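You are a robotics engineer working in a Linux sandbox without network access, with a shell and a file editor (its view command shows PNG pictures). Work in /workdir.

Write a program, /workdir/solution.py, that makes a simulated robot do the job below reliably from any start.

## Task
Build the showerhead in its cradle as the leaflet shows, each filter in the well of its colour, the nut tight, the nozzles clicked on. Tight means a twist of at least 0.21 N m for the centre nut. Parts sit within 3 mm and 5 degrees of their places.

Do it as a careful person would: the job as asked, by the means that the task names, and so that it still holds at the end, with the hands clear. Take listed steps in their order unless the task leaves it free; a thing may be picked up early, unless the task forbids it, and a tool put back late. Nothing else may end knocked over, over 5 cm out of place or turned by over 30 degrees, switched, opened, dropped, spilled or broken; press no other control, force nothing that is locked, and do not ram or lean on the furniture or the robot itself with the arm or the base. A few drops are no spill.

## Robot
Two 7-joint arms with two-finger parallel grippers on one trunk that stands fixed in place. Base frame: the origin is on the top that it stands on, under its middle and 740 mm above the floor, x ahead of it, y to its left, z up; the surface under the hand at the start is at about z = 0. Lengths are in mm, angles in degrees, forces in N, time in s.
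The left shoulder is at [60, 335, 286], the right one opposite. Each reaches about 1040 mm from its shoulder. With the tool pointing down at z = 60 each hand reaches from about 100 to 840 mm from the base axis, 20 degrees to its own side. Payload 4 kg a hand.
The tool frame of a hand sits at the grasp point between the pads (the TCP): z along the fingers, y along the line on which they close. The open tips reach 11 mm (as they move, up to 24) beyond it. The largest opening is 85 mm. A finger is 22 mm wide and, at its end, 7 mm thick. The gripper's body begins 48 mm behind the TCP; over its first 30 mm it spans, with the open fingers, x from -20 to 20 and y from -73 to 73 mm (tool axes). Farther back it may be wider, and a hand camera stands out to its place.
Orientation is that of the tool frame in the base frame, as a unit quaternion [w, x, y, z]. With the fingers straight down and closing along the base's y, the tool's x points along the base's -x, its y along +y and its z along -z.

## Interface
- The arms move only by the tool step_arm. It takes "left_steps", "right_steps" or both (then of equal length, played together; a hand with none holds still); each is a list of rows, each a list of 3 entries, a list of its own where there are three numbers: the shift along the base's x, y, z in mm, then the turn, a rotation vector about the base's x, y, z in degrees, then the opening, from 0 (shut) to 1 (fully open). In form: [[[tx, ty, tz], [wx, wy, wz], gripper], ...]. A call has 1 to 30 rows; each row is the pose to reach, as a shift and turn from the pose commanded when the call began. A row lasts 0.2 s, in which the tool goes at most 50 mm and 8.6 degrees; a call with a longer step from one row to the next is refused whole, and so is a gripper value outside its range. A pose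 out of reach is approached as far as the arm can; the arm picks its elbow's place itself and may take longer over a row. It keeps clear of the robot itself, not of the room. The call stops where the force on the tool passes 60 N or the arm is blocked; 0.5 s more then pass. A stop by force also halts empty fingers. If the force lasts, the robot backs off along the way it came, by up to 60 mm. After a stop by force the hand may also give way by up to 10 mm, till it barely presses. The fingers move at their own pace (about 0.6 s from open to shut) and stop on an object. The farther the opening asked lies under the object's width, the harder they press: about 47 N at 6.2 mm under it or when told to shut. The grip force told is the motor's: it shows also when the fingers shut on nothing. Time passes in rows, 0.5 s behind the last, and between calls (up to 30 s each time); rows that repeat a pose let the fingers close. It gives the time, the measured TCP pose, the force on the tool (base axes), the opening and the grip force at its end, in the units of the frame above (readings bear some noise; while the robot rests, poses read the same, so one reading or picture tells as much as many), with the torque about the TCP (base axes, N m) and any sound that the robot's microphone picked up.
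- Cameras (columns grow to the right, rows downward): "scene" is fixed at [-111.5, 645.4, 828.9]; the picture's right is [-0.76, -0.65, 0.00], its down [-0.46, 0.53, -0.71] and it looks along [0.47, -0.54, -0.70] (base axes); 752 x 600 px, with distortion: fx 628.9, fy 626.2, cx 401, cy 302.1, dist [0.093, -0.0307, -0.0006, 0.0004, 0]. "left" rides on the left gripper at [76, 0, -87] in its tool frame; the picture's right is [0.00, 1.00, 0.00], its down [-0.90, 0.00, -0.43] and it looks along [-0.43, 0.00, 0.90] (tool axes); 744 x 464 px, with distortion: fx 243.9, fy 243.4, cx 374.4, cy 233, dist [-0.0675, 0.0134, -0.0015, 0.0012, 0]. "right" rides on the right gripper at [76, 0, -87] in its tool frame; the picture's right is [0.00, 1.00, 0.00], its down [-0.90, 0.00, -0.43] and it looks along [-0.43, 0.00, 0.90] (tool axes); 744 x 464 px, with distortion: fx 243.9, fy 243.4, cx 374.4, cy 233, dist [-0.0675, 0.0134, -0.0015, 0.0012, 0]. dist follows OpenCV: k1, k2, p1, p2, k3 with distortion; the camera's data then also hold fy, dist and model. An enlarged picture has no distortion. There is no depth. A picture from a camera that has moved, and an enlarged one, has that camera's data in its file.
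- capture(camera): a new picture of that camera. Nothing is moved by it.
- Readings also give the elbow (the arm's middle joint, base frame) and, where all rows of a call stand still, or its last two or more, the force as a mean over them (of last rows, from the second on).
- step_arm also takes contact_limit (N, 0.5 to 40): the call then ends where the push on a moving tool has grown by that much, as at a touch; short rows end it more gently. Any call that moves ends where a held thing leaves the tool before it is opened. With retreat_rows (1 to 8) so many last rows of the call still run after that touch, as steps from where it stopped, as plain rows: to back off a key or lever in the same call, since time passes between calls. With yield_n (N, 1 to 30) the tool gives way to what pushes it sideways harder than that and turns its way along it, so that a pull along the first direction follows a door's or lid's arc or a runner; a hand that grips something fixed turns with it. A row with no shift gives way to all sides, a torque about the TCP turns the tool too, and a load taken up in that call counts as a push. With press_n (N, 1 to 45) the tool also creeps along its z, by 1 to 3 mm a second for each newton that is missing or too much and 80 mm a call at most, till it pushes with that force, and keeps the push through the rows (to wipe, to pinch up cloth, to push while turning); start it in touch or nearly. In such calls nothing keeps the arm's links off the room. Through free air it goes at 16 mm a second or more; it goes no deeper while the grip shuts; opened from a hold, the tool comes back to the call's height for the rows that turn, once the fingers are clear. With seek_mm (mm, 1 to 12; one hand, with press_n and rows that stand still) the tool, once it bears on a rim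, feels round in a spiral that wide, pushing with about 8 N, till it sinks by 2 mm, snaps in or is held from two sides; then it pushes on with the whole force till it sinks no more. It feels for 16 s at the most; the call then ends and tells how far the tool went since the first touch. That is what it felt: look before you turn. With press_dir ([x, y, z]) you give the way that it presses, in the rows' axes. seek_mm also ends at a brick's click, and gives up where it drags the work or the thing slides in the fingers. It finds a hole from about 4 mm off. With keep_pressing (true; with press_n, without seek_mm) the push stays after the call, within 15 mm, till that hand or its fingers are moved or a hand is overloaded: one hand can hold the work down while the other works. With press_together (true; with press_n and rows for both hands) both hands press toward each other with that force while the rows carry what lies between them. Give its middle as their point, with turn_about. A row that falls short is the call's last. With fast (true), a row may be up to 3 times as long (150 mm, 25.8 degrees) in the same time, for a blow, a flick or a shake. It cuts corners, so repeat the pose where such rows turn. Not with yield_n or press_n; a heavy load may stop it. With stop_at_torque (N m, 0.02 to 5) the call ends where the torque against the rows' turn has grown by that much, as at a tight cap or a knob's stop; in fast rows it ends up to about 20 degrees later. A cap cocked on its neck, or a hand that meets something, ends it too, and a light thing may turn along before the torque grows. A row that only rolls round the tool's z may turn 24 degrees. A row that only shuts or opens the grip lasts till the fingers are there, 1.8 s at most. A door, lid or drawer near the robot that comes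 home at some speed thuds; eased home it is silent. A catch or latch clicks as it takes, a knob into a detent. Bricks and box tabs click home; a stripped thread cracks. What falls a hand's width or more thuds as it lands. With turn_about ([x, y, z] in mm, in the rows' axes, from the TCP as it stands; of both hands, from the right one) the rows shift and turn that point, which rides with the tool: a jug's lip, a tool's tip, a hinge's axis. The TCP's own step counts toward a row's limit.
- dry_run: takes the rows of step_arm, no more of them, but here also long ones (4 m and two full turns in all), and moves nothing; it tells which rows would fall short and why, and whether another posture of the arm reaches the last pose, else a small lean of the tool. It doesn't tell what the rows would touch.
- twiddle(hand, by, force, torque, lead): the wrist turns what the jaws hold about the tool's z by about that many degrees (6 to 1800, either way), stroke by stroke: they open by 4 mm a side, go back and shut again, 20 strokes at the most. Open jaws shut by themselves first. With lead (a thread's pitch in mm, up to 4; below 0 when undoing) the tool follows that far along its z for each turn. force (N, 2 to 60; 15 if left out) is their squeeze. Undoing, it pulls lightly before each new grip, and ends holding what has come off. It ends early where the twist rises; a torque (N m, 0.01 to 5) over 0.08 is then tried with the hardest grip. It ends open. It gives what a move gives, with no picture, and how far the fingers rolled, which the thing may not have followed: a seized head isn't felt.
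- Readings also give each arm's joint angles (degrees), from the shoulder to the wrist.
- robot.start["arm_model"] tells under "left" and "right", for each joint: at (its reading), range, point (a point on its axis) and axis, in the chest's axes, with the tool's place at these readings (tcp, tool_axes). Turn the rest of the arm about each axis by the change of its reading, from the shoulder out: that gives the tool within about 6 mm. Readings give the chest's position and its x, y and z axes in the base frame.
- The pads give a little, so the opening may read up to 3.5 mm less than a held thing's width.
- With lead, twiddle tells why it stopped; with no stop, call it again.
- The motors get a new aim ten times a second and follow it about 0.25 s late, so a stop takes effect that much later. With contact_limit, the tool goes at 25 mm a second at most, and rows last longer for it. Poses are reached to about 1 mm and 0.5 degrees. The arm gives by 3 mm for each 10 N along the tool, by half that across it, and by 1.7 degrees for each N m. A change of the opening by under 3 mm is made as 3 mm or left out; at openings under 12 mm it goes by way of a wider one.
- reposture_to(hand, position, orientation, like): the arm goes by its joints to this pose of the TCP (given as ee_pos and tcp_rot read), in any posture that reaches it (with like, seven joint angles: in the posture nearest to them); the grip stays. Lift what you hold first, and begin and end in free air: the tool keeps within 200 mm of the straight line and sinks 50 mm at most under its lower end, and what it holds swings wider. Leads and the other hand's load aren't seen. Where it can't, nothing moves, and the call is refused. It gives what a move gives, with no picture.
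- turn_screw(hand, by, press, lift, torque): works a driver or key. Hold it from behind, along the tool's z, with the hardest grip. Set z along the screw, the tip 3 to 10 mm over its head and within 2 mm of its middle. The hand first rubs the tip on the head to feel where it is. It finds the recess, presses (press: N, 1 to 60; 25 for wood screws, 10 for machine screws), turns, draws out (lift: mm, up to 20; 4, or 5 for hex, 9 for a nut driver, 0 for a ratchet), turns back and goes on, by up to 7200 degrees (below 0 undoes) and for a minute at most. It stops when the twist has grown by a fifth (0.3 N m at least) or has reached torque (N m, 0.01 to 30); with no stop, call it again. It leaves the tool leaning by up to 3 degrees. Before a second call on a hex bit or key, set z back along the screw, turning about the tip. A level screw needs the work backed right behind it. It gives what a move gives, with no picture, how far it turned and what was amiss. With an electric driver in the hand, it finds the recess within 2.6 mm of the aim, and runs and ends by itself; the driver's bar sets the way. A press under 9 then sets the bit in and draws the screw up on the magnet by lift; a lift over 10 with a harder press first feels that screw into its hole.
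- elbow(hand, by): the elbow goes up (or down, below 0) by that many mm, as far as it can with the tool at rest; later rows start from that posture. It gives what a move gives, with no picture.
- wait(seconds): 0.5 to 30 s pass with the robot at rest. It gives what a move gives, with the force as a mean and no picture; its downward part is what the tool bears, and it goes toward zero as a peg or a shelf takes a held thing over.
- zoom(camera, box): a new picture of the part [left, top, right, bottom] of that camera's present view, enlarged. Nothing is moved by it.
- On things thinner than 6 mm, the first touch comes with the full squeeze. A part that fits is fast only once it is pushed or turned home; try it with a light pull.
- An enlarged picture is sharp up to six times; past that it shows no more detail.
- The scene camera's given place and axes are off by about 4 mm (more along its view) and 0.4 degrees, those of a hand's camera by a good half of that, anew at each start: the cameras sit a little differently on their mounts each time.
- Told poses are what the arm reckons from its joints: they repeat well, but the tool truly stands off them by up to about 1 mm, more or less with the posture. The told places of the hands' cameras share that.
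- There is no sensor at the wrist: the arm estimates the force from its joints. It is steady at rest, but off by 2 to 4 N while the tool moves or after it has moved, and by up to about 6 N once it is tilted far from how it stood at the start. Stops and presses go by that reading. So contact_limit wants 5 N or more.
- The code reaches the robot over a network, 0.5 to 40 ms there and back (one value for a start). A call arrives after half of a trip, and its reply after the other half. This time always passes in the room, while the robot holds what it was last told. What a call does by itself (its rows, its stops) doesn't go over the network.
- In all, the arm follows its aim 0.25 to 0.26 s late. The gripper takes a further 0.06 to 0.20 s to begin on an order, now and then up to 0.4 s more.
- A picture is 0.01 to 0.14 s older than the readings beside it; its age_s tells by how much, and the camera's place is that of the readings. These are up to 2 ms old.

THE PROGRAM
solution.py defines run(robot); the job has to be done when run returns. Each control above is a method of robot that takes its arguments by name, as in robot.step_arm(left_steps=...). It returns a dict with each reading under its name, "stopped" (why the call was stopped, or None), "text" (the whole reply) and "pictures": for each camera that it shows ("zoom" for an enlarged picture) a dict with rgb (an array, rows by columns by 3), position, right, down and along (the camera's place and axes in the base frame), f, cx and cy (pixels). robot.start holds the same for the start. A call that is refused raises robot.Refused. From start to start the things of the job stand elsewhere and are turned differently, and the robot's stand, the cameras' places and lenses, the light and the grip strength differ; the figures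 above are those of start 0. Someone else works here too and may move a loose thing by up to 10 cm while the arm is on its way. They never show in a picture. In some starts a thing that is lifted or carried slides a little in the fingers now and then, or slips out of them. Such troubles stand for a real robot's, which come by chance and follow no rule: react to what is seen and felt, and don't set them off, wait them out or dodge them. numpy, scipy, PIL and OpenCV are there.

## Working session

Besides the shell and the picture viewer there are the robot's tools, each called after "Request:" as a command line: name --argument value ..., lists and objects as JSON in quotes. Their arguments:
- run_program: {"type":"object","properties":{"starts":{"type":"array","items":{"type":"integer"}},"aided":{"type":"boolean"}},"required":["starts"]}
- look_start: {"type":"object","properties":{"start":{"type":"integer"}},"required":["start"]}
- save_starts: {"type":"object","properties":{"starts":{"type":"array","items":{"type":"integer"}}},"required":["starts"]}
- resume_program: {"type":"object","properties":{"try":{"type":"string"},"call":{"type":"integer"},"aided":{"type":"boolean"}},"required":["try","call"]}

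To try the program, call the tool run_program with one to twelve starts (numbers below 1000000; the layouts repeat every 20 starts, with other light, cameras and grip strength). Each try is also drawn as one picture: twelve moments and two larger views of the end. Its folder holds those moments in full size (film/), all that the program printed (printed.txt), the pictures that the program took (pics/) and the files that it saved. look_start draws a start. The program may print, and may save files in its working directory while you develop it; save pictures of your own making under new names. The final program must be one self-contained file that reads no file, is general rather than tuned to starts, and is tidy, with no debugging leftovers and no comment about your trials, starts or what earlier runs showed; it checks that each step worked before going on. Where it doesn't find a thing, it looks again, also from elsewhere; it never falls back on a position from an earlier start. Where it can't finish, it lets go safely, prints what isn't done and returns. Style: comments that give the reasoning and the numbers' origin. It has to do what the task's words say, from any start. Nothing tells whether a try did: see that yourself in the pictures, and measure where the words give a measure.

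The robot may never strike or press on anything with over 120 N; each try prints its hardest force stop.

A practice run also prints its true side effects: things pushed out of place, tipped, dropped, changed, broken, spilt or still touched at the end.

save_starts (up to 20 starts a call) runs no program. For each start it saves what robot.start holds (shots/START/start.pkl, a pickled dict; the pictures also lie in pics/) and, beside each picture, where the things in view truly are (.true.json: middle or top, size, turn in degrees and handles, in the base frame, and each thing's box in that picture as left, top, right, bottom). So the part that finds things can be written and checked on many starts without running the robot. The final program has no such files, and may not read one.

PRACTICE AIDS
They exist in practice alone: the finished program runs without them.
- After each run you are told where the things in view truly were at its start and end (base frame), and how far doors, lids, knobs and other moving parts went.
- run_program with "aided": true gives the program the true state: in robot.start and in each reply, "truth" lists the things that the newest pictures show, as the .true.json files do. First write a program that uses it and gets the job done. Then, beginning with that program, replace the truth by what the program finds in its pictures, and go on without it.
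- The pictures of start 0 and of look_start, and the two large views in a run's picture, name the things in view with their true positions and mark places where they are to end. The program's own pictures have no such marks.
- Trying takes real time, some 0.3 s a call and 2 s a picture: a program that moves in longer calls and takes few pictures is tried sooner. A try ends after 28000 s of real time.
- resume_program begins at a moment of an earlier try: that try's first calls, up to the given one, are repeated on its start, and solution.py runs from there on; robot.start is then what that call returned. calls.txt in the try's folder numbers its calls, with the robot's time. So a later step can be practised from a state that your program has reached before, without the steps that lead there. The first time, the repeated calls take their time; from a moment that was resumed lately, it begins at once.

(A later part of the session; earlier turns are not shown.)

```bash
cd /workdir; cat dev/src/3_vision.py dev/src/4_finding.py
```

```text
# ---------------------------------------------------------------------------------- pictures

def tip_reach(opening):
    """How far the finger tips stand beyond the TCP: they swing on 57 mm links, 11 when open, 24 when shut."""
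    return min(24.0, float(np.sqrt(57.15 ** 2 - (opening / 2 - 5) ** 2)) - 32.1)


class Shot:
    """A picture with its camera. For a hand's camera also the tool's pose and the fingers' opening."""

    def __init__(self, picture, correction=Pose(), tool=None, opening=85.0):
        self.rgb = np.ascontiguousarray(picture["rgb"][..., :3], np.uint8)
        self.camera = told_camera(picture) @ correction
        self.focal = np.array([picture["f"], picture.get("fy", picture["f"])], float)
        self.centre = np.array([picture["cx"], picture["cy"]], float)
        self.distortion = picture.get("dist")
        self.size = np.array(self.rgb.shape[1::-1])
        self.tool, self.opening = tool, opening
        # In logarithms a contrast is the same in light and shade; the 25 keeps the grain of black down.
        self.tones = np.log(self.rgb.astype(np.float32) + 25)
        self._blurred = {}

    def project(self, points):
        local = self.camera.to_local(points)
        flat = local[..., :2] / np.maximum(local[..., 2:], 1.0)
        if self.distortion is not None:
            k1, k2, p1, p2, k3 = self.distortion
            x, y = flat[..., 0].clip(-3, 3), flat[..., 1].clip(-3, 3)
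            r2 = x * x + y * y
            radial = 1 + r2 * (k1 + r2 * (k2 + r2 * k3))
            flat = np.stack([x * radial + 2 * p1 * x * y + p2 * (r2 + 2 * x * x),
                             y * radial + 2 * p2 * x * y + p1 * (r2 + 2 * y * y)], -1)
        return flat * self.focal + self.centre

    def scale(self, point):
        """Pixels for a millimetre at that point."""
        return self.focal[0] / max(self.camera.to_local(point)[2], 20.0)

    def blurred(self, sigma):
        sigma = round(float(sigma), 1)
        if sigma not in self._blurred:
            self._blurred[sigma] = cv2.GaussianBlur(self.tones, (0, 0), sigma)
        return self._blurred[sigma]

    def shows(self, points):
        """Which points lie in the frame and not behind the camera's own gripper."""
        pixels = self.project(points)
        seen = ((pixels > 3) & (pixels < self.size - 4)).all(-1)
        if self.tool is None:
            return seen
        eye, local = self.tool.to_local(self.camera.at), self.tool.to_local(points)
        half, tip = self.opening / 2, tip_reach(self.opening)
        # Where the line of sight crosses planes of the tool's x, it must miss pads, links and palm.
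        for x in (28.0, 19.0, 11.0, 0.0, -11.0):
            share = (eye[0] - x) / np.maximum(eye[0] - local[..., 0], 1e-6)
            y = abs(eye[1] + share * (local[..., 1] - eye[1]))
            z = eye[2] + share * (local[..., 2] - eye[2])
            blocked = z < -53
            if abs(x) < 20:
                blocked |= (z < tip - 34) & (y > np.interp(z, [-70, tip - 44], [5, half - 2]))
            if abs(x) < 12:
                blocked |= (z < tip + 0.5) & (y > half - 0.4) & (y < half + 15)
            seen &= ~(blocked & (share < 1))
        return seen

    def normals(self, points, tangents):
        """The pixels of edge points, and the unit vectors across the edges there."""
        pixels = self.project(points)
        along = unit(self.project(points + 0.01 * tangents) - pixels)
        return pixels, along[..., ::-1] * [1, -1]


def told_camera(picture):
    axes = np.stack([picture["right"], picture["down"], picture["along"]], 1)
    return Pose(picture["position"], Rotation.from_matrix(axes).as_matrix())


def sample(image, pixels):
    """The image at fractional pixels; the array of pixels may have any shape."""
    flat = pixels.reshape(-1, 2).astype(np.float32)
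    padded = np.resize(flat, (len(flat) // 1024 + 1, 1024, 2))  # remap limits the sides of its map
    values = cv2.remap(image, padded, None, cv2.INTER_LINEAR, borderMode=cv2.BORDER_REPLICATE)
    return values.reshape((-1,) + image.shape[2:])[:len(flat)].reshape(pixels.shape[:-1] + image.shape[2:])


# ------------------------------------------------------------------------ fitting shapes to edges

def edge_scores(shot, points, tangents, shifts, sigma):
    """For each shift of the edge points, how well they lie on the picture's edges (0 to 1)."""
    _, across = shot.normals(points, tangents)
    pixels = shot.project(points + shifts[:, None])
    image, step = shot.blurred(0.6 * sigma), 1.3 * sigma * across
    side = step[:, ::-1] * [1, -1]
    contrast = norm(sample(image, pixels + step) - sample(image, pixels - step))
    contrast -= norm(sample(image, pixels + side) - sample(image, pixels - side))
    return np.tanh(contrast.clip(0) / 0.25).mean(1)


def nearest_edges(shot, points, tangents, reach):
    """The picture's edge across each point, within reach pixels: its place, normal and trust (0 to 1)."""
    pixels, across = shot.normals(points, tangents)
    offsets = span(reach + 1.5, 0.5)
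    line = pixels[:, None] + offsets[:, None] * across[:, None]
    side = (across[:, ::-1] * [1, -1])[:, None]
    tones = sum(sample(shot.blurred(1.0), line + k * side) for k in (-2, 0, 2)) / 3
    slope = norm(tones[:, 4:] - tones[:, :-4])
    before, here, after, offsets = slope[:, :-2], slope[:, 1:-1], slope[:, 2:], offsets[3:-3]
    peaks = here * ((here >= before) & (here > after))
    best = np.arange(len(points)), (np.sqrt(peaks) * np.exp(-(offsets / reach) ** 2)).argmax(1)
    bend = np.minimum(before[best] - 2 * here[best] + after[best], -1e-6)
    offset = offsets[best[1]] + (0.25 * (before[best] - after[best]) / bend).clip(-0.5, 0.5)
    return pixels + offset[:, None] * across, across, ((peaks[best] - 0.02) / 0.06).clip(0, 1)


def settle(shot, points, tangents, pose, pivot, slack, reach, axes=np.eye(3)):
    """Moves a pose until its edge points lie on the picture's edges (robust Gauss-Newton).

    slack: how far the pose is expected to be off, as shifts along and turns about the axes.
    Returns the pose and, for each point, how well an edge bears it out (0 to 1).
    """
    pivot, change = pose.to_world(pivot), np.zeros(6)
    prior = np.diag(1 / np.square(slack))
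    for pixels_out in (reach, reach, 0.7 * reach, 0.5 * reach, 0.35 * reach, 0, 0):
        pixels_out = max(pixels_out, 2.0)
        world = pose.to_world(points)
        found, across, trust = nearest_edges(shot, world, tangents @ pose.axes.T, pixels_out)
        pixels = shot.project(world)
        miss = ((found - pixels) * across).sum(1)
        motions = list(axes.T) + [np.radians(np.cross(axis, world - pivot)) for axis in axes.T]
        rates = np.stack([((shot.project(world + 0.01 * m) - pixels) * across).sum(1) / 0.01 for m in motions], 1)
        step = np.zeros(6)
        for _ in range(3):
            # Neighbouring points err alike, so each counts as a tenth of a one-pixel reading.
            weights = 0.1 * trust / (1 + ((miss - rates @ step) / (0.35 * pixels_out)) ** 2)
            step = np.linalg.solve(rates.T @ (weights[:, None] * rates) + prior,
                                   rates.T @ (weights * miss) - prior @ change)
        pose = pose.turned(turn(*axes @ step[3:]), pivot).shifted(axes @ step[:3])
        pivot, change = pivot + axes @ step[:3], change + step
    return pose, trust * (abs(miss - rates @ step) < 1.3)


@dataclass
class Fit:
    pose: Pose
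    quality: float  # the share of the shape's visible edges that the picture bears out


def visible_edges(shot, shape, pose, with_marks, others=()):
    """The edges (in the shape's frame) that neither it, the gripper nor other (shape, pose) pairs hide."""
    points, tangents = shape.edges(pose.to_local(shot.camera.at), with_marks)
    world = pose.to_world(points)
    seen = shot.shows(world)
    for other, place in others:
        seen[seen] = ~other.hides(place.to_local(world[seen]), place.to_local(shot.camera.at))
    return points[seen], tangents[seen]


def best_shifts(shot, shape, poses, shifts, grain, others=()):
    """Each pose at the best of the shifts, which lie about grain mm apart; the best pose first."""
    ranked = []
    for pose in poses:
        points, tangents = visible_edges(shot, shape, pose, False, others)
        if len(points) < 30:
            ranked.append((-1.0, pose))
            continue
        thin = slice(None, None, len(points) // 250 + 1)
        sigma = max(1.0, 0.55 * grain * shot.scale(poses[0].at))
        scores = edge_scores(shot, pose.to_world(points[thin]), tangents[thin] @ pose.axes.T, shifts, sigma)
        ranked.append((scores.max(), pose.shifted(shifts[scores.argmax()])))
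    return [pose for _, pose in sorted(ranked, key=lambda entry: -entry[0])]


def best_spin(shot, shape, pose):
    """Turns a shape about its own axis until its marks fall on spots darker than their surroundings."""
    poses = [pose @ Pose(axes=turn(z=angle)) for angle in span(shape.period / 2, 0.5)]
    marks, scale = np.array([candidate.to_world(shape.marks) for candidate in poses]), shot.scale(pose.at)
    darkness = sample(shot.blurred(2 * scale) - shot.blurred(0.5 * scale), shot.project(marks)).sum(-1)
    return poses[(darkness.clip(0, 1) * shot.shows(marks)).sum(1).argmax()]


def fit_shape(shot, shape, poses, shifts, slack, others=(), axes=np.eye(3)):
    """Finds a shape near one of the poses: a search over the shifts, a finer one, then least squares."""
    pose = best_shifts(shot, shape, poses, shifts @ axes.T, 1.2, others)[0]
    sight = unit(pose.to_world(shape.middle) - shot.camera.at)
    sideways = unit(np.cross(sight, shot.camera.axes[:, 1]))
    fine = grid(span(1.2, 0.3), span(1.2, 0.3), span(min(slack[2], 3), 1.5))
    pose = best_shifts(shot, shape, [pose], fine @ [sideways, np.cross(sight, sideways), sight], 0.3, others)[0]
    support, reach = np.zeros(1), 0.55 * shot.scale(pose.at)
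    for with_marks in (False, True):
        if with_marks and len(shape.marks):
            pose = best_spin(shot, shape, pose)
        points, tangents = visible_edges(shot, shape, pose, with_marks, others)
        if len(points) < 30:
            return Fit(pose, 0.0)
        pose, support = settle(shot, points, tangents, pose, shape.middle, slack, reach, axes)
    return Fit(pose, float(support.mean()))


def best_of(fits):
    return max(fits, key=lambda fit: fit.quality)


def pad_edges(opening):
    """Straight edges of the two open pads in the tool frame: 22 mm wide, 37 mm long, 1.9 mm of rubber on 5 of metal."""
    face, tip = opening / 2, tip_reach(opening) + 0.15
    root = tip - 37
    lines = [((-10.8, face, root + 3), (-10.8, face, tip - 6)), ((-6, face, tip), (6, face, tip)),
             ((10.65, face + 1.87, root + 3), (10.65, face + 1.87, tip - 6)),
             ((10.65, face + 6.95, root + 3), (10.65, face + 6.95, tip - 6)),
             ((10.65, face + 2.6, root), (10.65, face + 6.2, root))]
    lines = [np.array(line) * [1, side, 1] for line in lines for side in (1, -1)]
    return (np.concatenate([np.linspace(a, b, 16) for a, b in lines]),
            np.concatenate([np.tile(unit(b - a), (16, 1)) for a, b in lines]))


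def fit_pads(shot):
    """Where the picture shows the tool to be, by its pads."""
    points, tangents = pad_edges(shot.opening)
    pose = shot.tool
    for reach, grain in ((9, 1.0), (1.5, 0.3)):  # a camera may sit several mm off its mount
        shifts = grid(*[span(reach, grain)] * 3) @ shot.camera.axes.T
        sigma = max(1.0, 0.55 * grain * shot.scale(pose.at))
        pose = pose.shifted(shifts[edge_scores(shot, pose.to_world(points), tangents @ pose.axes.T, shifts, sigma).argmax()])
    pose, support = settle(shot, points, tangents, pose, UP * 5, [5, 5, 5, 0.2, 0.2, 0.2], 3)
    return Fit(pose, float(support.mean()))



# --------------------------------------------------------------------- finding things in wide pictures

class Overview:
    """A wide picture, laid flat on the table, with the table's own colour learnt from it."""
    CELL = 2.5

    def __init__(self, shot):
        self.shot = shot
        self.foot = shot.camera.at * [1, 1, 0]
        self.reach = 1.4 * shot.camera.at[2]  # beyond 55 degrees from the vertical, things hide each other
        spots = self.foot + grid(span(self.reach, 8), span(self.reach, 8), [0])
        tones = sample(shot.blurred(1.0), shot.project(spots[shot.shows(spots)]))
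        # The top is reddish brown, unlike the walls and the leaflet: begin with the redder spots' median.
        redness = tones[:, 0] - tones[:, 1]
        away = norm(tones - np.median(tones[redness >= np.percentile(redness, 40)], 0))
        wood = away <= np.percentile(away, 40)
        for _ in range(4):
            self.wood = tones[wood].mean(0)
            spread = np.cov(tones[wood].T) + 0.012 ** 2 * np.eye(3) + 0.1 ** 2  # with grain, and shade
            self.whiten = np.linalg.cholesky(np.linalg.inv(spread)).astype(np.float32)
            wood = norm((tones - self.wood) @ self.whiten) < 2.8
        self.strangeness = norm((shot.blurred(1.0) - self.wood) @ self.whiten)  # in standard deviations

    def sees_table(self, points):
        """Through which points the camera sees a patch of bare table."""
        bare = cv2.morphologyEx((self.strangeness < 3).astype(np.uint8), cv2.MORPH_OPEN, np.ones((9, 9), np.uint8))
        return (sample(bare * 255, self.shot.project(points)) > 250) & self.shot.shows(points)

    def blobs(self, radius, height):
        """Spots of about that radius that differ from their surroundings nearly all round, the plainest first."""
        cell = self.CELL * (1 if radius < 20 else 2)
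        line = span(self.reach + 3 * radius, cell)
        spots = (self.foot + grid(line, line, [height])).reshape(len(line), len(line), 3)
        pixels, seen = self.shot.project(spots), self.shot.shows(spots)
        colour = (sample(self.shot.tones, pixels) - self.wood) @ self.whiten
        colour /= np.maximum(norm(colour) / 8, 1)[..., None]  # or a gaudy small thing passes for a large one
        # Chrome mirrors the table, so its mean colour is little apart; its mean strangeness still is.
        flat = np.dstack([colour, 1.5 * sample(self.strangeness, pixels).clip(1.5, 5)])
        inside, outside = (cv2.GaussianBlur(flat, (0, 0), sigma / cell) for sigma in (0.45 * radius, 0.25 * radius))
        steps = [np.round(polar((1.3 * radius + 14) / cell, angle)[:2]).astype(int) for angle in range(0, 360, 30)]
        contrasts = np.array([inside - np.roll(outside, step, (0, 1)) for step in steps])
        # Taken along their mean direction, so that an edge, which lies between its two sides, scores nothing.
        score = np.sort((contrasts * unit(contrasts.mean(0))).sum(-1), 0)[1:4].mean(0) * seen
        peak = score == cv2.dilate(score, np.ones((2 * int(1.3 * radius / cell) + 1,) * 2, np.uint8))
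        peak &= (score > 3) & (norm((spots - self.foot)[..., :2]) < self.reach)
        peak &= cv2.erode(seen.astype(np.uint8), np.ones((2 * int(0.8 * radius / cell) + 1,) * 2, np.uint8)) > 0
        return spots[peak][np.argsort(-score[peak])]


def colour_name(shot, points):
    """The kit's colours lie far enough apart for fixed limits, whatever a camera's cast."""
    red, green, blue = np.median(sample(shot.tones, shot.project(points)), 0)
    if blue - green > 0.2:
        return "blue"
    if green - red > 0.12:
        return "teal" if blue - red > 0.6 * (green - red) else "green"
    if red - green > 0.3:
        return "orange"
    return "black" if green < np.log(25 + 75) else "white"


def part_colour(shot, shape, pose, others=()):
    """The colour of a small part's wall and the rims of its ends."""
    rings = [(shape.radius - 1.5, 0), (shape.radius - 1.5, shape.height), (shape.radius, shape.height / 2)]
    points = pose.to_world([polar(r, angle, z) for r, z in rings for angle in range(0, 360, 10)])
    seen = shot.shows(points)
    for other, place in [(shape, pose), *others]:
        seen &= ~other.hides(place.to_local(points), place.to_local(shot.camera.at))
    return colour_name(shot, points[seen]) if seen.any() else None


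def recognise(shot, shape, spot, tilts, floors, others=()):
    """Fits a shape to a blob, resting at one of the tilts (any way round) on a floor at one of the heights."""
    rise = (shot.camera.at - spot) / (shot.camera.at - spot)[2]  # along the line of sight, for each mm of height
    large, level = shape.radius > 20, len(floors) == 1 and all(tilt % 90 == 0 for tilt in tilts)
    poses = []
    for tilt in tilts:
        across, along = abs(np.sin(np.radians(tilt))), abs(np.cos(np.radians(tilt)))
        middle = spot + rise * (np.mean(floors) + shape.radius * across + shape.height / 2 * along - spot[2])
        ways = np.arange(0, 90, 7.5) if shape is BODY else np.linspace(0, 360, int(23 * across) + 1, endpoint=False)
        poses += [Pose(middle, turn(z=way) @ turn(y=tilt)) @ Pose(-shape.middle) for way in ways]
    reach, grain = (27, 3.0) if large else (14, 2.0)  # how far a blob's middle may be from the thing's
    frame = np.array([[1, 0, 0], [0, 1, 0], rise])
    shifts = grid(span(reach, grain), span(reach, grain), floors - np.mean(floors)) @ frame
    fine = grid(span(grain, 1), span(grain, 1), [0] if level else span(9, 3)) @ frame
    fits = []
    for pose in best_shifts(shot, shape, poses, shifts, grain, others)[:3 if level else 5]:
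        nudges = grid([0], [0], span(6, 3) if len(poses) > 2 else [0]) if level else grid(*[span(7, 7)] * 3)
        nudged = [pose.turned(turn(*nudge), pose.to_world(shape.middle)) for nudge in nudges]
        fits.append(fit_shape(shot, shape, nudged, fine, [9, 9, 1, 0.3, 0.3, 9] if level else [9] * 6, others))
    return best_of(fits)
```

```bash
cd /workdir; cat dev/src/5_arm.py dev/src/6_room.py
```

```text
# -------------------------------------------------------------------------------------- arms

FULL_OPENING = 85.0
TOOL_DOWN = np.diag([1.0, -1.0, -1.0])
# A hand camera's right, down and along in the tool frame: it looks 25.5 degrees in toward the fingers.
CAMERA_AXES = turn(y=-25.48) @ turn(z=90)
WRIST_LENGTH = 310.0  # from the TCP back to the wrist's middle (arm model)
# Shoulder to wrist: links of 421 and 314 mm with the elbow bent by 2 to 145 degrees, less a margin.
WRIST_RANGE = (252.0, 722.0)


def tool_axes(heading, lean=0.0):
    """Fingers down, the camera toward the heading; with a lean the hand tips toward its camera."""
    return turn(z=heading) @ turn(y=lean) @ TOOL_DOWN


def heading_of(tool):
    return bearing(tool.axes[:, 1]) + 90


class Arm:
    """One arm with its gripper and camera, moved by absolute poses."""

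    def __init__(self, robot, side):
        self.robot, self.side, self.reply = robot, side, robot.start
        chest = Pose(robot.start["chest position"], np.transpose(robot.start["chest axes"]))
        model = robot.start["arm_model"][side]
        self.shoulder = chest.to_world(model["point"][1])
        # The arms are mirror images: their last joints count opposite ways round.
        self.sense = np.sign(np.subtract(model["point"][6], model["tcp"]) @ model["axis"][6])
        self.aim = self.measured()  # the pose last commanded, which the rows of a call count from
        self.opening = FULL_OPENING
        self.mount = Pose(self.aim.to_local(robot.start["pictures"][side]["position"]), CAMERA_AXES)
        self.correction = Pose()  # from the camera's told pose to its true one
        self.calibrated = False
        self.part, self.grip = None, None  # what it holds, and that part's pose in the tool frame
        # High up in front of its own shoulder, the hand is out of the other's way and far from any wall.
        self.rest = Pose(self.shoulder * [1, 1.15, 0] + [195, 0, 330], tool_axes(0))

    def read(self, name):
        return self.reply[f"{self.side}_{name}"]

    def measured(self):
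        w, x, y, z = self.read("tcp_rot")
        return Pose(self.read("ee_pos"), Rotation.from_quat([x, y, z, w]).as_matrix())

    # Pictures

    def shot(self, picture):
        tool = told_camera(picture) @ self.mount.inverse()
        return Shot(picture, self.correction, tool, self.read("width"))

    def look(self):
        return self.shot(self.robot.capture(camera=self.side)["pictures"][self.side])

    def zoom(self, point, radius):
        """An enlarged picture of the ball of that radius round the point."""
        view = self.shot(self.robot.start["pictures"][self.side])
        view.camera = self.measured() @ self.mount @ self.correction
        pixels = view.project(point + radius * unit(grid(*[(-1, 0, 1)] * 3)))
        half = np.minimum(max(1 / 6, *(np.ptp(pixels, axis=0) / view.size)), 1) * view.size / 2  # sharp to 6 times
        middle = np.clip((pixels.min(0) + pixels.max(0)) / 2, half, view.size - half)
        box = [int(round(value)) for value in (*(middle - half), *(middle + half))]
        return self.shot(self.robot.zoom(camera=self.side, box=box)["pictures"]["zoom"])

    def calibrate(self):
        """Finds how the camera truly sits, from where it sees the open pads."""
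        shot = self.shot(self.robot.zoom(camera=self.side, box=self._pad_box())["pictures"]["zoom"])
        fit = fit_pads(shot)
        self.calibrated = fit.quality > 0.6
        if self.calibrated:
            self.correction = shot.camera.inverse() @ shot.tool @ fit.pose.inverse() @ shot.camera

    def _pad_box(self):
        view = self.shot(self.robot.start["pictures"][self.side])
        pixels = view.project(view.tool.to_world(pad_edges(FULL_OPENING)[0]))
        corners = np.clip([pixels.min(0) - 30, pixels.max(0) + 30], 0, view.size)
        return [int(value) for value in corners.ravel()]

    # Paths

    def twist(self, tool):
        """The hand's heading against the way the arm points; the last joint is in its middle at 0."""
        return wrap(heading_of(tool) - bearing(tool.to_world(-UP * WRIST_LENGTH) - self.shoulder))

    def in_range(self, tool):
        return WRIST_RANGE[0] < norm(tool.to_world(-UP * WRIST_LENGTH) - self.shoulder) < WRIST_RANGE[1]

    def path(self, goals, step=40.0):
        """Poses one row apart through the goals; the hand turns the way that keeps its last joint in range."""
        poses, here = [], self.aim
        last_joint = self.sense * self.read("joint angles")[6]
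        twist = last_joint + wrap(self.twist(here) - last_joint)
        for goal in goals:
            if goal is not goals[-1] and norm(goal.at - here.at) < 0.1 and np.allclose(goal.axes, here.axes):
                continue
            swing = wrap(heading_of(goal) - heading_of(here))
            new_twist = twist + swing + wrap(self.twist(goal) - twist - swing)
            if abs(new_twist) > 185 and abs(new_twist) > abs(twist) - 5 and (abs(swing) > 5 or abs(new_twist) > 215):
                swing, new_twist = (angle - 360 * np.sign(new_twist) for angle in (swing, new_twist))
            rest = turn_vector((turn(z=swing) @ here.axes).T @ goal.axes)
            count = int(max(norm(goal.at - here.at) / step, np.hypot(swing, norm(rest)) / 7.5)) + 1
            for share in np.arange(1, count + 1) / count:
                poses.append(Pose(here.at + share * (goal.at - here.at),
                                  turn(z=share * swing) @ here.axes @ turn(*(share * rest))))
            here, twist = goal, new_twist
        return poses

    def rows(self, poses):
        rows, last = [], np.zeros(3)
        for pose in poses:
            vector = turn_vector(pose.axes @ self.aim.axes.T)
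            last = min((vector + 360 * k * unit(vector) for k in (-1, 0, 1)), key=lambda v: norm(v - last))
            rows.append([(pose.at - self.aim.at).tolist(), last.tolist(), self.opening / FULL_OPENING])
        return rows

    def reaches(self, poses):
        thinned = poses[::-(len(poses) // 30 + 1)][::-1]
        try:
            return "fall short" not in self.robot.dry_run(**{f"{self.side}_steps": self.rows(thinned)})["text"]
        except self.robot.Refused:
            return False

    # Motion

    def play(self, poses, **options):
        """One call of step_arm. Returns why it was stopped, if it was."""
        self.reply = self.robot.step_arm(**{f"{self.side}_steps": self.rows(poses)}, **options)
        self.aim = poses[-1]
        # A stop or a row out of reach leaves the command where the hand is; a mere push on the hand does not.
        if self.reply["stopped"] or (not self.is_at(self.aim, 3, 1.5) and norm(self.read("wrist_force")) < 9):
            self.aim = self.measured()
        return self.reply["stopped"]

    def is_at(self, pose, distance, angle):
        now = self.measured()
        return norm(now.at - pose.at) < distance and norm(turn_vector(now.axes @ pose.axes.T)) < angle

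    def follow(self, poses):
        """Moves through free air; anything that stops the hand or keeps it short is a setback."""
        for piece in np.array_split(poses, (len(poses) + 21) // 22):  # 22 rows turn by less than half a turn
            stopped = self.play(piece)
            if stopped or not self.is_at(piece[-1], 8, 4):
                raise Setback(stopped or f"the {self.side} arm fell short")
            # Readings scatter round the commanded pose, so leaning toward them takes out any drift.
            now = self.measured()
            drift = turn(*(0.25 * turn_vector(now.axes @ self.aim.axes.T)))
            self.aim = Pose(self.aim.at + 0.25 * (now.at - self.aim.at), drift @ self.aim.axes)

    def move(self, *goals, step=40.0):
        self.follow(self.path(goals, step))

    def touch(self, goal, force, step=3.0):
        """Moves toward the goal until the push has grown by the force. Tells whether it has."""
        start, way = self.aim.at, unit(goal.at - self.aim.at)
        stopped = self.play(self.path([goal], max(step, norm(goal.at - start) / 28)), contact_limit=force)
        if stopped and "row's line" in self.reply["text"]:  # the command stays on the line, as far as the hand got
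            self.aim = Pose(start + way * ((self.aim.at - start) @ way), goal.axes)
        return bool(stopped)

    def set_opening(self, opening):
        self.opening = float(opening)
        self.play([self.aim, self.aim])

    def holds(self):
        """Whether the fingers are still stopped by the part. Only a picture tells that of the soft seal."""
        return self.part is not None and (self.part.kind.squeeze > 0 or self.read("width") > 10)


# ----------------------------------------------------------------------------- what is where

def block(low, high, step):
    """Points that fill a box."""
    return grid(*[np.linspace(a, b, int(np.ceil((b - a) / step)) + 1) for a, b in zip(low, high)])


def column(foot, radius, low, high):
    """Points on the wall of an upright cylinder."""
    return np.array([foot + polar(radius, angle, z) for angle in range(0, 360, 10) for z in range(low, high + 1, 15)])


def hand_boxes(opening):
    """The hand as rounded boxes in the tool frame: their middles, half sizes and radii. The pads come first."""
    half, tip = opening / 2, tip_reach(opening)
    one_side = [((-11, half, tip - 20), (11, half + 7, 24)), ((-11, half, tip - 40), (11, half + 14, tip - 20)),
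                ((-20, 0, tip - 55), (20, min(half + 35, 73), tip - 40)), ((-20, 0, -95), (20, 73, tip - 55))]
    boxes = [(np.array(corners) * [1, side, 1], 0) for corners in one_side for side in (1, -1)]
    boxes += [(((0, 0, -330), (0, 0, -105)), 47),  # palm and wrist
              (((-68, -28, -115), (0, 28, -75)), 0),  # the gripper's cable box
              (((0, -45, -175), (102, 45, -75)), 0)]  # camera
    corners = np.array([corners for corners, _ in boxes], float)
    return corners.mean(1), np.ptp(corners, axis=1) / 2, np.array([radius for _, radius in boxes])


# The cradle in the body's frame: a tray with 12 mm walls, and the handle between its pegs.
CRADLE_LOW, CRADLE_HIGH, CRADLE_FLOOR, CRADLE_TOP = np.array([-68.0, -68.0]), np.array([218.0, 68.0]), 12.0, 27.0
CRADLE = block((*CRADLE_LOW, CRADLE_TOP), (*CRADLE_HIGH, CRADLE_TOP), 4)
CRADLE = CRADLE[((CRADLE[:, :2] < CRADLE_LOW + 12.5) | (CRADLE[:, :2] > CRADLE_HIGH - 12.5)).any(1)]
CRADLE = np.concatenate([CRADLE, CRADLE - 15 * UP, block((55, -13, 26), (204, 13, 38), 5),
                         block((145, -23, 36), (155, 23, 36), 4)])


class Room:
    """The parts found so far, the body in its cradle, and the ground that the hands may be over."""
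    CELL = 5.0

    def __init__(self, shoulders):
        self.parts, self.body = [], None
        self.cells = block((-250, -900, 0), (1000, 900, 0), self.CELL).reshape(251, 361, 3)
        feet = [shoulder * [1, 1, 0] for shoulder in shoulders]
        # The robot's own ground is known: two arm bases, wider at the shoulders, and the mast between them.
        self.free = np.hypot(self.cells[..., 0] - feet[0][0], (abs(self.cells[..., 1]) - abs(feet[0][1])).clip(0)) < 200
        self.robot = np.concatenate([column(foot, 49, 0, 700) for foot in feet] + [column(foot, 72, 220, 340) for foot in feet]
                                    + [column(np.zeros(3), 52, 0, 90), block((-110, -28, 85), (77, 28, 107), 8)])
        self.blocked, self.tall = ~self.free, np.zeros((0, 3))
        self.on_table = list(feet)  # all between these spots is table, for it has no bays

    def in_cradle(self, points, margin=0.0):
        if self.body is None:
            return np.zeros(np.shape(points)[:-1], bool)
        local = self.body.to_local(points)[..., :2]
        return ((local > CRADLE_LOW - margin) & (local < CRADLE_HIGH + margin)).all(-1)

    def is_free(self, point):
        index = np.round((point - self.cells[0, 0])[:2] / self.CELL).astype(int)
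        return (index >= 0).all() and (index < self.blocked.shape).all() and not self.blocked[tuple(index)]

    def loose(self, kind):
        return [part for part in self.parts if part.kind is kind and not part.seated]

    def lacking(self):
        return [kind for kind in KINDS if sum(part.kind is kind for part in self.parts) < kind.count]

    def add(self, part):
        """Notes a part; one more than the kit holds means that an earlier one has been moved."""
        if part.kind not in self.lacking():
            if not self.loose(part.kind):
                return
            self.parts.remove(min(self.loose(part.kind), key=lambda old: norm(old.middle - part.middle)))
        self.parts.append(part)
        self.on_table.append(part.middle)
        self.free |= norm((self.cells - part.middle)[..., :2]) < part.kind.shape.radius + 10

    def has_space_for(self, part):
        """A fit that cuts into the table, the cradle's floor or another thing is a false one."""
        shape = part.kind.shape
        floor = CRADLE_FLOOR if self.in_cradle(part.middle, -12) else 0
        return (part.pose.to_world(shape.points)[:, 2].min() > floor - 4
                and shape.distances(part.pose.to_local(self.obstacles(tall=False))).min() > -4)

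    def forget(self, part):
        if part in self.parts:
            self.parts.remove(part)

    def carve(self, view):
        """Ground where no picture has shown bare table may hold something tall: the leaflet, a box, a wall."""
        self.free |= view.sees_table(self.cells) | view.sees_table(self.cells + 25 * UP) | self.in_cradle(self.cells, 15)
        square = np.ones((3, 3), np.uint8)
        _, labels, stats, _ = cv2.connectedComponentsWithStats(cv2.morphologyEx(np.uint8(~self.free), cv2.MORPH_OPEN, square))
        self.blocked = (labels > 0) & (stats[labels, cv2.CC_STAT_AREA] * self.CELL ** 2 > 3000)  # larger than a small part
        outline = self.cells[self.blocked & (cv2.erode(np.uint8(self.blocked), square) == 0)]
        self.tall = np.concatenate([outline[level % 2::2] + UP * (5 + 20 * level) for level in range(24)])

    def solids(self, near, without=None):
        """The (shape, pose) pairs that may hide something near that point."""
        pairs = [(part.kind.shape, part.pose) for part in self.parts if part is not without]
        pairs += [(BODY, self.body)] if self.body else []
        return [(shape, pose) for shape, pose in pairs if norm((pose.at - near)[:2]) < shape.radius + 70]

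    def obstacles(self, without=None, tall=True):
        points = [self.robot, self.tall] if tall else [self.robot]
        points += [part.pose.to_world(part.kind.shape.points[::2]) for part in self.parts if part is not without]
        if self.body:
            points += [self.body.to_world(BODY.points), self.body.to_world(CRADLE)]
        return np.concatenate(points)


def clearance(obstacles, tool, opening, shape=None, grip=None):
    """How far the hand, with a shape held at that grip, stays from the obstacle points and the table; 20 at most."""
    middles, halves, radii = hand_boxes(opening)
    centres, extents = tool.to_world(middles), halves @ abs(tool.axes.T) + radii[:, None]
    gap = min(20.0, (centres - extents)[2:, 2].min())  # the pads are meant to come close to the table
    low, high = (centres - extents).min(0) - [40, 40, 50], (centres + extents).max(0) + 40
    local = tool.to_local(obstacles[((obstacles > low) & (obstacles < high)).all(1)])
    beyond = abs(local[:, None] - middles) - halves
    gap = (norm(beyond.clip(0)) + beyond.max(-1).clip(None, 0) - radii).min(initial=gap)
    if shape:
        gap = shape.distances(grip.to_local(local)).min(initial=gap)
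    return gap
```

```bash
cd /workdir; cat dev/src/7_handling.py
```

```text
# ----------------------------------------------------------------- searching, taking and carrying

LOOK_BACK = 45.0  # how far the hand stands off a part for a close look: the tips then clear the tallest part
LEVEL = [9, 9, 3, 0.3, 0.3, 9]  # slack for a fit of something that rests on a level face


@dataclass
class Option:
    """A way to do something: the hand travels to the first pose and must then reach the others."""
    cost: float
    arm: Arm
    poses: list
    opening: float
    lean: float = 0.0


class Handler:
    """Finds loose parts, takes them, carries them and sets them down."""

    def __init__(self, robot):
        self.robot = robot
        self.arms = [Arm(robot, side) for side in ("left", "right")]
        self.arm = self.arms[0]  # the one at work; the other one rests
        self.room = Room([arm.shoulder for arm in self.arms])
        self.lost_at = None  # where a part was when it was last missed

    # Getting about

    def route(self, arm, poses, opening):
        """Rows to the first pose: up, across and down, as low as is clear, so that a part that slips falls little."""
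        load = (arm.part.kind.shape, arm.grip) if arm.part else ()
        obstacles, start, goal = self.room.obstacles(arm.part), arm.aim, poses[0]
        needed = min(12, *(clearance(obstacles, end, opening, *load) - 1.5 for end in (start, goal)))
        # Whatever hangs lowest passes over the tallest loose part (35 mm), wherever that may have been moved.
        hangs = max([24, *(end.at[2] - (end @ arm.grip).to_world(load[0].points)[:, 2].min() for end in (start, goal) if load)])
        heights = list(np.arange(hangs + 46, 345, 30))
        if norm((goal.at - start.at)[:2]) < 15:
            heights.insert(0, 0)
        refusals = 0
        for detour, height in itertools.product((0, 120), heights):
            first, last = (end.shifted(UP * max(0, height - end.at[2])) for end in (start, goal))
            across = Pose((first.at + last.at) / 2, first.axes)
            across = [across.shifted(detour * unit((across.at - arm.shoulder) * [1, 1, 0]))] if detour else []
            rows = arm.path([first, *across, last, goal])
            if all(clearance(obstacles, pose, opening, *load) >= needed for pose in arm.path([first, *across, last, goal], 20)):
                if arm.reaches(rows + poses[1:]):
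                    return rows
                refusals += 1
                if refusals > 8:
                    break
        return None

    def travel(self, arm, goal):
        rows = self.route(arm, [goal], arm.opening)
        if rows is None:
            raise Setback(f"no clear way for the {arm.side} hand")
        arm.follow(rows)

    def take_turn(self, arm):
        """Sends the other arm to its rest."""
        for other in self.arms:
            if other is not arm and not other.is_at(other.rest, 20, 10):
                self.travel(other, other.rest)
        self.arm = arm

    def begin_best(self, options, what):
        """Travels to the first pose of the cheapest option that the arm can carry out."""
        for _ in range(min(len(options), 14)):
            option = min(options, key=lambda each: each.cost)
            self.take_turn(option.arm)
            rows = self.route(option.arm, option.poses, option.opening)
            if rows is not None:
                option.arm.opening = option.opening
                option.arm.follow(rows)
                return option
            for other in options:  # its likes will probably fail too
                other.cost += 8 * (other.arm is option.arm and other.lean == option.lean)
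            option.cost = np.inf
        raise Setback(f"no hand can get to {what}")

    # Searching

    def survey(self):
        """Looks over the table from where the hands start and from in front of the trunk, where nothing can stand."""
        for arm in self.arms:
            self.look_over(arm)
        for arm in sorted(self.arms, key=lambda each: abs(each.aim.at[1])):
            arm.move(Pose([*arm.aim.at[:2], 335], arm.aim.axes), arm.rest)
        for arm in self.arms:
            arm.move(Pose(arm.rest.at * [1, 0.35, 1], arm.rest.axes))
            self.look_over(arm)
            arm.move(arm.rest)
            self.look_over(arm)
        self.search(lambda: self.room.body and not self.room.lacking())

    def look_over(self, arm, thorough=False):
        """One wide picture: forgets parts that are gone, names the blobs that are new, and notes the free ground."""
        if not arm.calibrated and arm.opening == FULL_OPENING:
            arm.calibrate()
        room, view = self.room, Overview(arm.look())
        for part in list(room.parts):
            if not part.seated and view.sees_table(part.middle + grid(span(4, 4), span(4, 4), [0])).all():
                room.forget(part)
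        for radius, height in ((50, 20), (12, 12)):
            for spot in sorted(view.blobs(radius, height), key=lambda each: bool(room.in_cradle(each))):
                shapes = {kind.shape for kind in room.lacking()} | (set() if room.body else {BODY})
                shapes = [shape for shape in shapes if (shape.radius > 20) == (radius > 20)]
                around = view.sees_table(np.array([spot + polar(2 * radius + 12, angle) for angle in range(0, 360, 15)]))
                # Table all round tells a part from its drawing on the leaflet.
                likely = thorough if room.in_cradle(spot) else around.mean() > (0.1 if thorough else 0.25)
                if shapes and likely and not self.accounts_for(view.shot, spot):
                    self.identify(arm, spot, shapes, thorough)
        room.carve(view)

    def accounts_for(self, shot, spot):
        """Whether the line of sight to a spot passes through a part that is known already."""
        sight = unit(spot - shot.camera.at)
        return any(norm(np.cross(part.middle - spot, sight)) < part.kind.shape.radius + 3
                   for part in self.room.parts if not (part.seated and part.kind.ledge))

    def identify(self, arm, spot, shapes, thorough):
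        """Enlarges a spot and notes what lies there: standing, or if need be lying, or at any tilt."""
        room = self.room
        shot, others = arm.zoom(spot, max(shape.radius for shape in shapes) + 25), room.solids(spot)
        raised = room.in_cradle(spot, 10)  # it may then lie anywhere from the cradle's floor to the spigots' tops
        trials = [((0, 180), [0]), ((90,), [0])] if not room.in_cradle(spot) else []
        if thorough:
            trials.append((range(0, 181, 18), np.arange(0, 73, 18) if raised else [0]))
        for tilts, floors in trials:
            fits = {shape: recognise(shot, shape, spot, (0,) if shape is BODY else tilts, floors, others)
                    for shape in shapes if shape.radius < 20 or 0 in tilts}
            for shape, fit in sorted(fits.items(), key=lambda entry: -entry[1].quality):
                if fit.quality < 0.55:
                    break
                if shape is BODY:
                    room.body = self.along_handle(arm, fit.pose)
                    return True
                colour = part_colour(shot, shape, fit.pose, others)
                for kind in KINDS:
                    part = Part(kind, shape.turned_over(fit.pose) if kind.two_ended and fit.pose.tilt > 90 else fit.pose)
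                    if kind.shape is shape and kind.colour in (None, colour) and room.has_space_for(part):
                        room.add(part)
                        return True
        return False

    def along_handle(self, arm, bowl):
        """The wells give the bowl's turn to a quarter; the cradle's long walls tell which quarter."""
        walls = grid(np.arange(75, 200, 5), [-68, -56, -13, 13, 56, 68], [CRADLE_TOP])
        shot, poses = arm.look(), [bowl @ Pose(axes=turn(z=angle)) for angle in range(0, 360, 90)]
        scores = [edge_scores(shot, pose.to_world(walls), np.tile(pose.axes[:, 0], (len(walls), 1)), np.zeros((1, 3)), 1.5)[0]
                  * shot.shows(pose.to_world(walls)).mean() for pose in poses]
        best, second = np.sort(scores)[::-1][:2]
        return poses[int(np.argmax(scores))] if best > max(0.35, 1.8 * second) else None

    def view_options(self, spot, height):
        """Poses from which a hand's camera looks down on a spot."""
        options, obstacles = [], self.room.obstacles()
        for arm, heading in itertools.product(self.arms, range(0, 360, 45)):
            tool = Pose([*(spot - polar(40, heading))[:2], height], tool_axes(heading))
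            if arm.in_range(tool) and self.room.is_free(tool.at) and clearance(obstacles, tool, FULL_OPENING) > 15:
                options.append(Option(self.effort(arm, tool), arm, [tool], FULL_OPENING))
        return options

    def search(self, found):
        """Looks from ever more places, nearest to where a part was lost first, until found() holds."""
        centre = self.lost_at if self.lost_at is not None else np.array([300.0, 0, 0])
        stations = sorted(grid([150, 370, 590], span(500, 250), [0]), key=lambda spot: norm(spot - centre))
        stations = [(centre, 190), (centre + [-60, 40, 0], 250)] + [(spot, 280) for spot in stations]
        for spot, height in stations:
            if found():
                return
            try:
                arm = self.begin_best(self.view_options(spot, height), "a place to look from").arm
            except Setback:
                continue
            self.look_over(arm)
            shapes = list({kind.shape for kind in self.room.lacking()})
            if not found() and self.lost_at is not None and shapes and norm((spot - centre)[:2]) < 100:
                self.identify(arm, self.lost_at, shapes, True)
            if not found():
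                self.look_over(arm, True)

    def lose(self, part, why):
        self.lost_at = part.middle
        self.room.forget(part)
        return Setback(f"the {part.kind.name} {why}")

    # Taking

    def effort(self, arm, tool):
        """A cost for changing hands, for turning the hand, and for its last joint being near its end."""
        twist = abs(arm.twist(tool))
        return 3 * (arm is not self.arm) + abs(arm.twist(tool) - arm.twist(arm.aim)) / 90 + twist / 90 + max(0, twist - 140) / 4

    def grasp_options(self, part):
        """Grasps across the part's wall. Along its axis is best; a slanting one means setting it down once more."""
        kind, pose, obstacles = part.kind, part.pose, self.room.obstacles(part)
        leans = (0, 15, -15, 25, -25, 35, -35, 45, -45)
        if pose.tilt > (90 if kind.two_ended else 125):
            pose = kind.shape.turned_over(pose)
            # Taken at 45 degrees one way and set down at 45 the other, a part makes a quarter turn.
            leans = leans if kind.two_ended else (45, -45)
        frame = turn(z=bearing(pose.axes[:, 2])) @ turn(y=pose.tilt) if pose.tilt > 3 else np.eye(3)
        options = []
        for lean, heading in itertools.product(leans, range(0, 360, 15)):
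            if lean and options and min(option.cost for option in options) < 8 and abs(lean) < 35:
                continue
            axes = frame @ tool_axes(heading, lean)
            # A slanting pad's rounded corner dips by 9.5 mm times the sine.
            tips = pose.to_world(UP * max(kind.tips, kind.ledge + 1.5 + 9.5 * abs(np.sin(np.radians(lean)))))
            poses = [Pose(tips - (24 + back) * axes[:, 2], axes) for back in (LOOK_BACK, 0)]
            arms = [arm for arm in self.arms if all(map(arm.in_range, poses))]
            for play in (18, 7) if arms and axes[2, 2] < -0.5 else ():
                gap = min(clearance(obstacles, tool, kind.width + play) for tool in poses)
                cost = (20 + 0.3 * abs(lean)) * (lean != 0) + 3 * max(0, 10 - gap) + 30 * (gap < 0.5) + (18 - play) / 2
                if gap > -6:
                    options += [Option(cost + self.effort(arm, poses[1]), arm, poses, kind.width + play, lean) for arm in arms]
                if gap > 10:
                    break
        return options

    def take(self, kind):
        """Picks up a loose part of that kind; self.arm then holds it."""
        self.search(lambda: self.room.loose(kind) and kind not in self.room.lacking())
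        if not self.room.loose(kind):
            raise Stuck(f"the {kind.name} is nowhere to be seen")
        # One that has fallen into the cradle is in the way, so it comes first.
        part = min(self.room.loose(kind), key=lambda each: (each.setbacks // 3, not self.room.in_cradle(each.middle),
                                                            norm(each.middle - self.arm.shoulder)))
        part.setbacks += 1
        option = self.begin_best(self.grasp_options(part), f"the {kind.name}")
        arm, shape = option.arm, kind.shape
        shot, others = arm.zoom(part.middle, shape.radius + 16), self.room.solids(part.middle, part)
        standing = part.pose.tilt < 3 and not self.room.in_cradle(part.middle)
        shifts = grid(span(7, 1), span(7, 1), [0] if standing else span(4, 2))
        guesses = [part.pose] if kind.two_ended or kind.ledge else [part.pose, shape.turned_over(part.pose)]
        fit = best_of(fit_shape(shot, shape, [guess], shifts, LEVEL if standing else [9] * 6, others) for guess in guesses)
        if fit.quality < 0.45 or kind.colour not in (None, part_colour(shot, shape, fit.pose, others)):
            raise self.lose(part, "is no longer where it was")
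        shift, swing = fit.pose.to_world(shape.middle) - part.middle, shortest_turn(part.pose.axes[:, 2], fit.pose.axes[:, 2])
        part.pose = fit.pose
        if norm(turn_vector(swing)) > 12:
            raise Setback(f"the {kind.name} lies otherwise than it seemed")
        grasp = option.poses[1].shifted(shift)
        grasp = grasp.shifted(-UP * fit.pose.at[2]) if standing else grasp.turned(swing, part.middle)
        arm.move(grasp @ Pose(-UP * 28), step=15)
        if arm.touch(grasp, 10, 5) and not arm.is_at(grasp, 2.5, 3):
            raise Setback(f"a finger met something beside the {kind.name}")
        arm.set_opening(kind.squeeze)
        if not kind.squeeze and abs(arm.read("width") - kind.width) > 3.5:
            arm.set_opening(option.opening)
            raise self.lose(part, "was not between the fingers")
        arm.part, arm.grip = part, grasp.inverse() @ part.pose
        arm.move(arm.aim.shifted(-grasp.axes[:, 2] * 12), step=6)

    def measure_grip(self):
        """Finds how the part sits between the fingers now. It can only slide and swing in the pads' plane."""
        arm = self.arm
        part, shape = arm.part, arm.part.kind.shape
        part.pose = arm.measured() @ arm.grip
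        if arm.holds():
            shot, fits = arm.zoom(part.middle, shape.radius + 14), []
            for reach, swings in ((3, [0]), (12, span(40, 5))):
                guesses = [(shot.tool @ arm.grip).turned(turn(*swing * shot.tool.axes[:, 1]), part.middle) for swing in swings]
                fits.append(fit_shape(shot, shape, guesses, grid(span(reach, 1), [0], span(reach - 3, 1.5)),
                                      [9, 0.3, 3, 0.3, 5, 9], axes=shot.tool.axes))
                if fits[0].quality > 0.55:
                    break
            if best_of(fits).quality > 0.4:
                part.pose = best_of(fits).pose
                arm.grip = shot.tool.inverse() @ part.pose
                return
            if not part.kind.squeeze or arm.read("grasp_force") > 0.6:
                raise Setback(f"the {part.kind.name} sits oddly in the fingers")
        arm.part = None
        raise self.lose(part, "has slipped out of the fingers")

    # Setting down

    def free_spots(self, radius):
        """Spots on the table with room round them for a part and the fingers, where a hand can come straight down."""
        room = self.room
        corners = room.body.to_world(grid(*zip(CRADLE_LOW, CRADLE_HIGH), [0]))
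        table = cv2.convexHull(np.float32([*room.on_table, *corners])[:, :2].copy())
        obstacles = cKDTree(room.obstacles(self.arm.part)[:, :2])
        spots = [spot for spot in room.cells[::4, ::4].reshape(-1, 3)
                 if room.is_free(spot) and cv2.pointPolygonTest(table, (spot[0], spot[1]), True) > 10
                 and any(300 < norm((spot - arm.shoulder)[:2]) < 600 for arm in self.arms)
                 and all(norm((spot - arm.shoulder)[:2]) > 260 for arm in self.arms)]
        spots.sort(key=lambda spot: norm(spot - self.arm.aim.at) + 10 * max(0, max(radius + 25, 55) - obstacles.query(spot[:2])[0]))
        chosen = []
        for spot in spots:
            if all(norm(spot - other) > 50 for other in chosen):
                chosen.append(spot)
        return chosen[:4]

    def set_down(self):
        """Stands the held part on the table, or lays it on its side if the hand cannot lean far enough for that."""
        arm = self.arm
        part, shape, obstacles = arm.part, arm.part.kind.shape, self.room.obstacles(arm.part)

        def resting(spot, heading):
            axis = arm.grip.axes[:, 2]
            lean = wrap(np.degrees(np.arctan2(-axis[0], -axis[2])), 180 if part.kind.two_ended else 360)
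            while abs(lean) > 52:
                lean -= 90 * np.sign(lean)
            held = Pose(axes=tool_axes(heading, lean)) @ arm.grip
            return Pose(spot - [*held.to_world(shape.middle)[:2], held.to_world(shape.points)[:, 2].min()], tool_axes(heading, lean))

        options = []
        for (rank, spot), heading in itertools.product(enumerate(self.free_spots(shape.radius)), range(0, 360, 20)):
            poses = [resting(spot + UP * height, heading) for height in (12, 0)]
            gap = clearance(obstacles, poses[1], part.kind.width + 14, shape, arm.grip)
            if gap > 3 and all(map(arm.in_range, poses)):
                options.append(Option(rank + max(0, 12 - gap) + self.effort(arm, poses[1]), arm, poses, arm.opening))
        goal = self.begin_best(options, "a free spot on the table").poses[1]
        spot = (goal @ arm.grip).to_world(shape.middle) * [1, 1, 0]
        with contextlib.suppress(Setback):  # a part that cannot be made out is set down by feel
            self.measure_grip()
        if arm.part:
            arm.touch(resting(spot - 6 * UP, heading_of(goal)) if not part.kind.squeeze else resting(spot, heading_of(goal)), 7)
            part.pose = arm.measured() @ arm.grip
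            part.pose = part.pose.shifted(-UP * part.pose.to_world(shape.points)[:, 2].min())
            self.let_go(14)

    def let_go(self, play):
        """Opens by that much and backs off for a look."""
        arm = self.arm
        arm.set_opening(arm.part.kind.width + play)
        arm.part = None
        arm.move(arm.aim @ Pose(-UP * LOOK_BACK), step=12)
```

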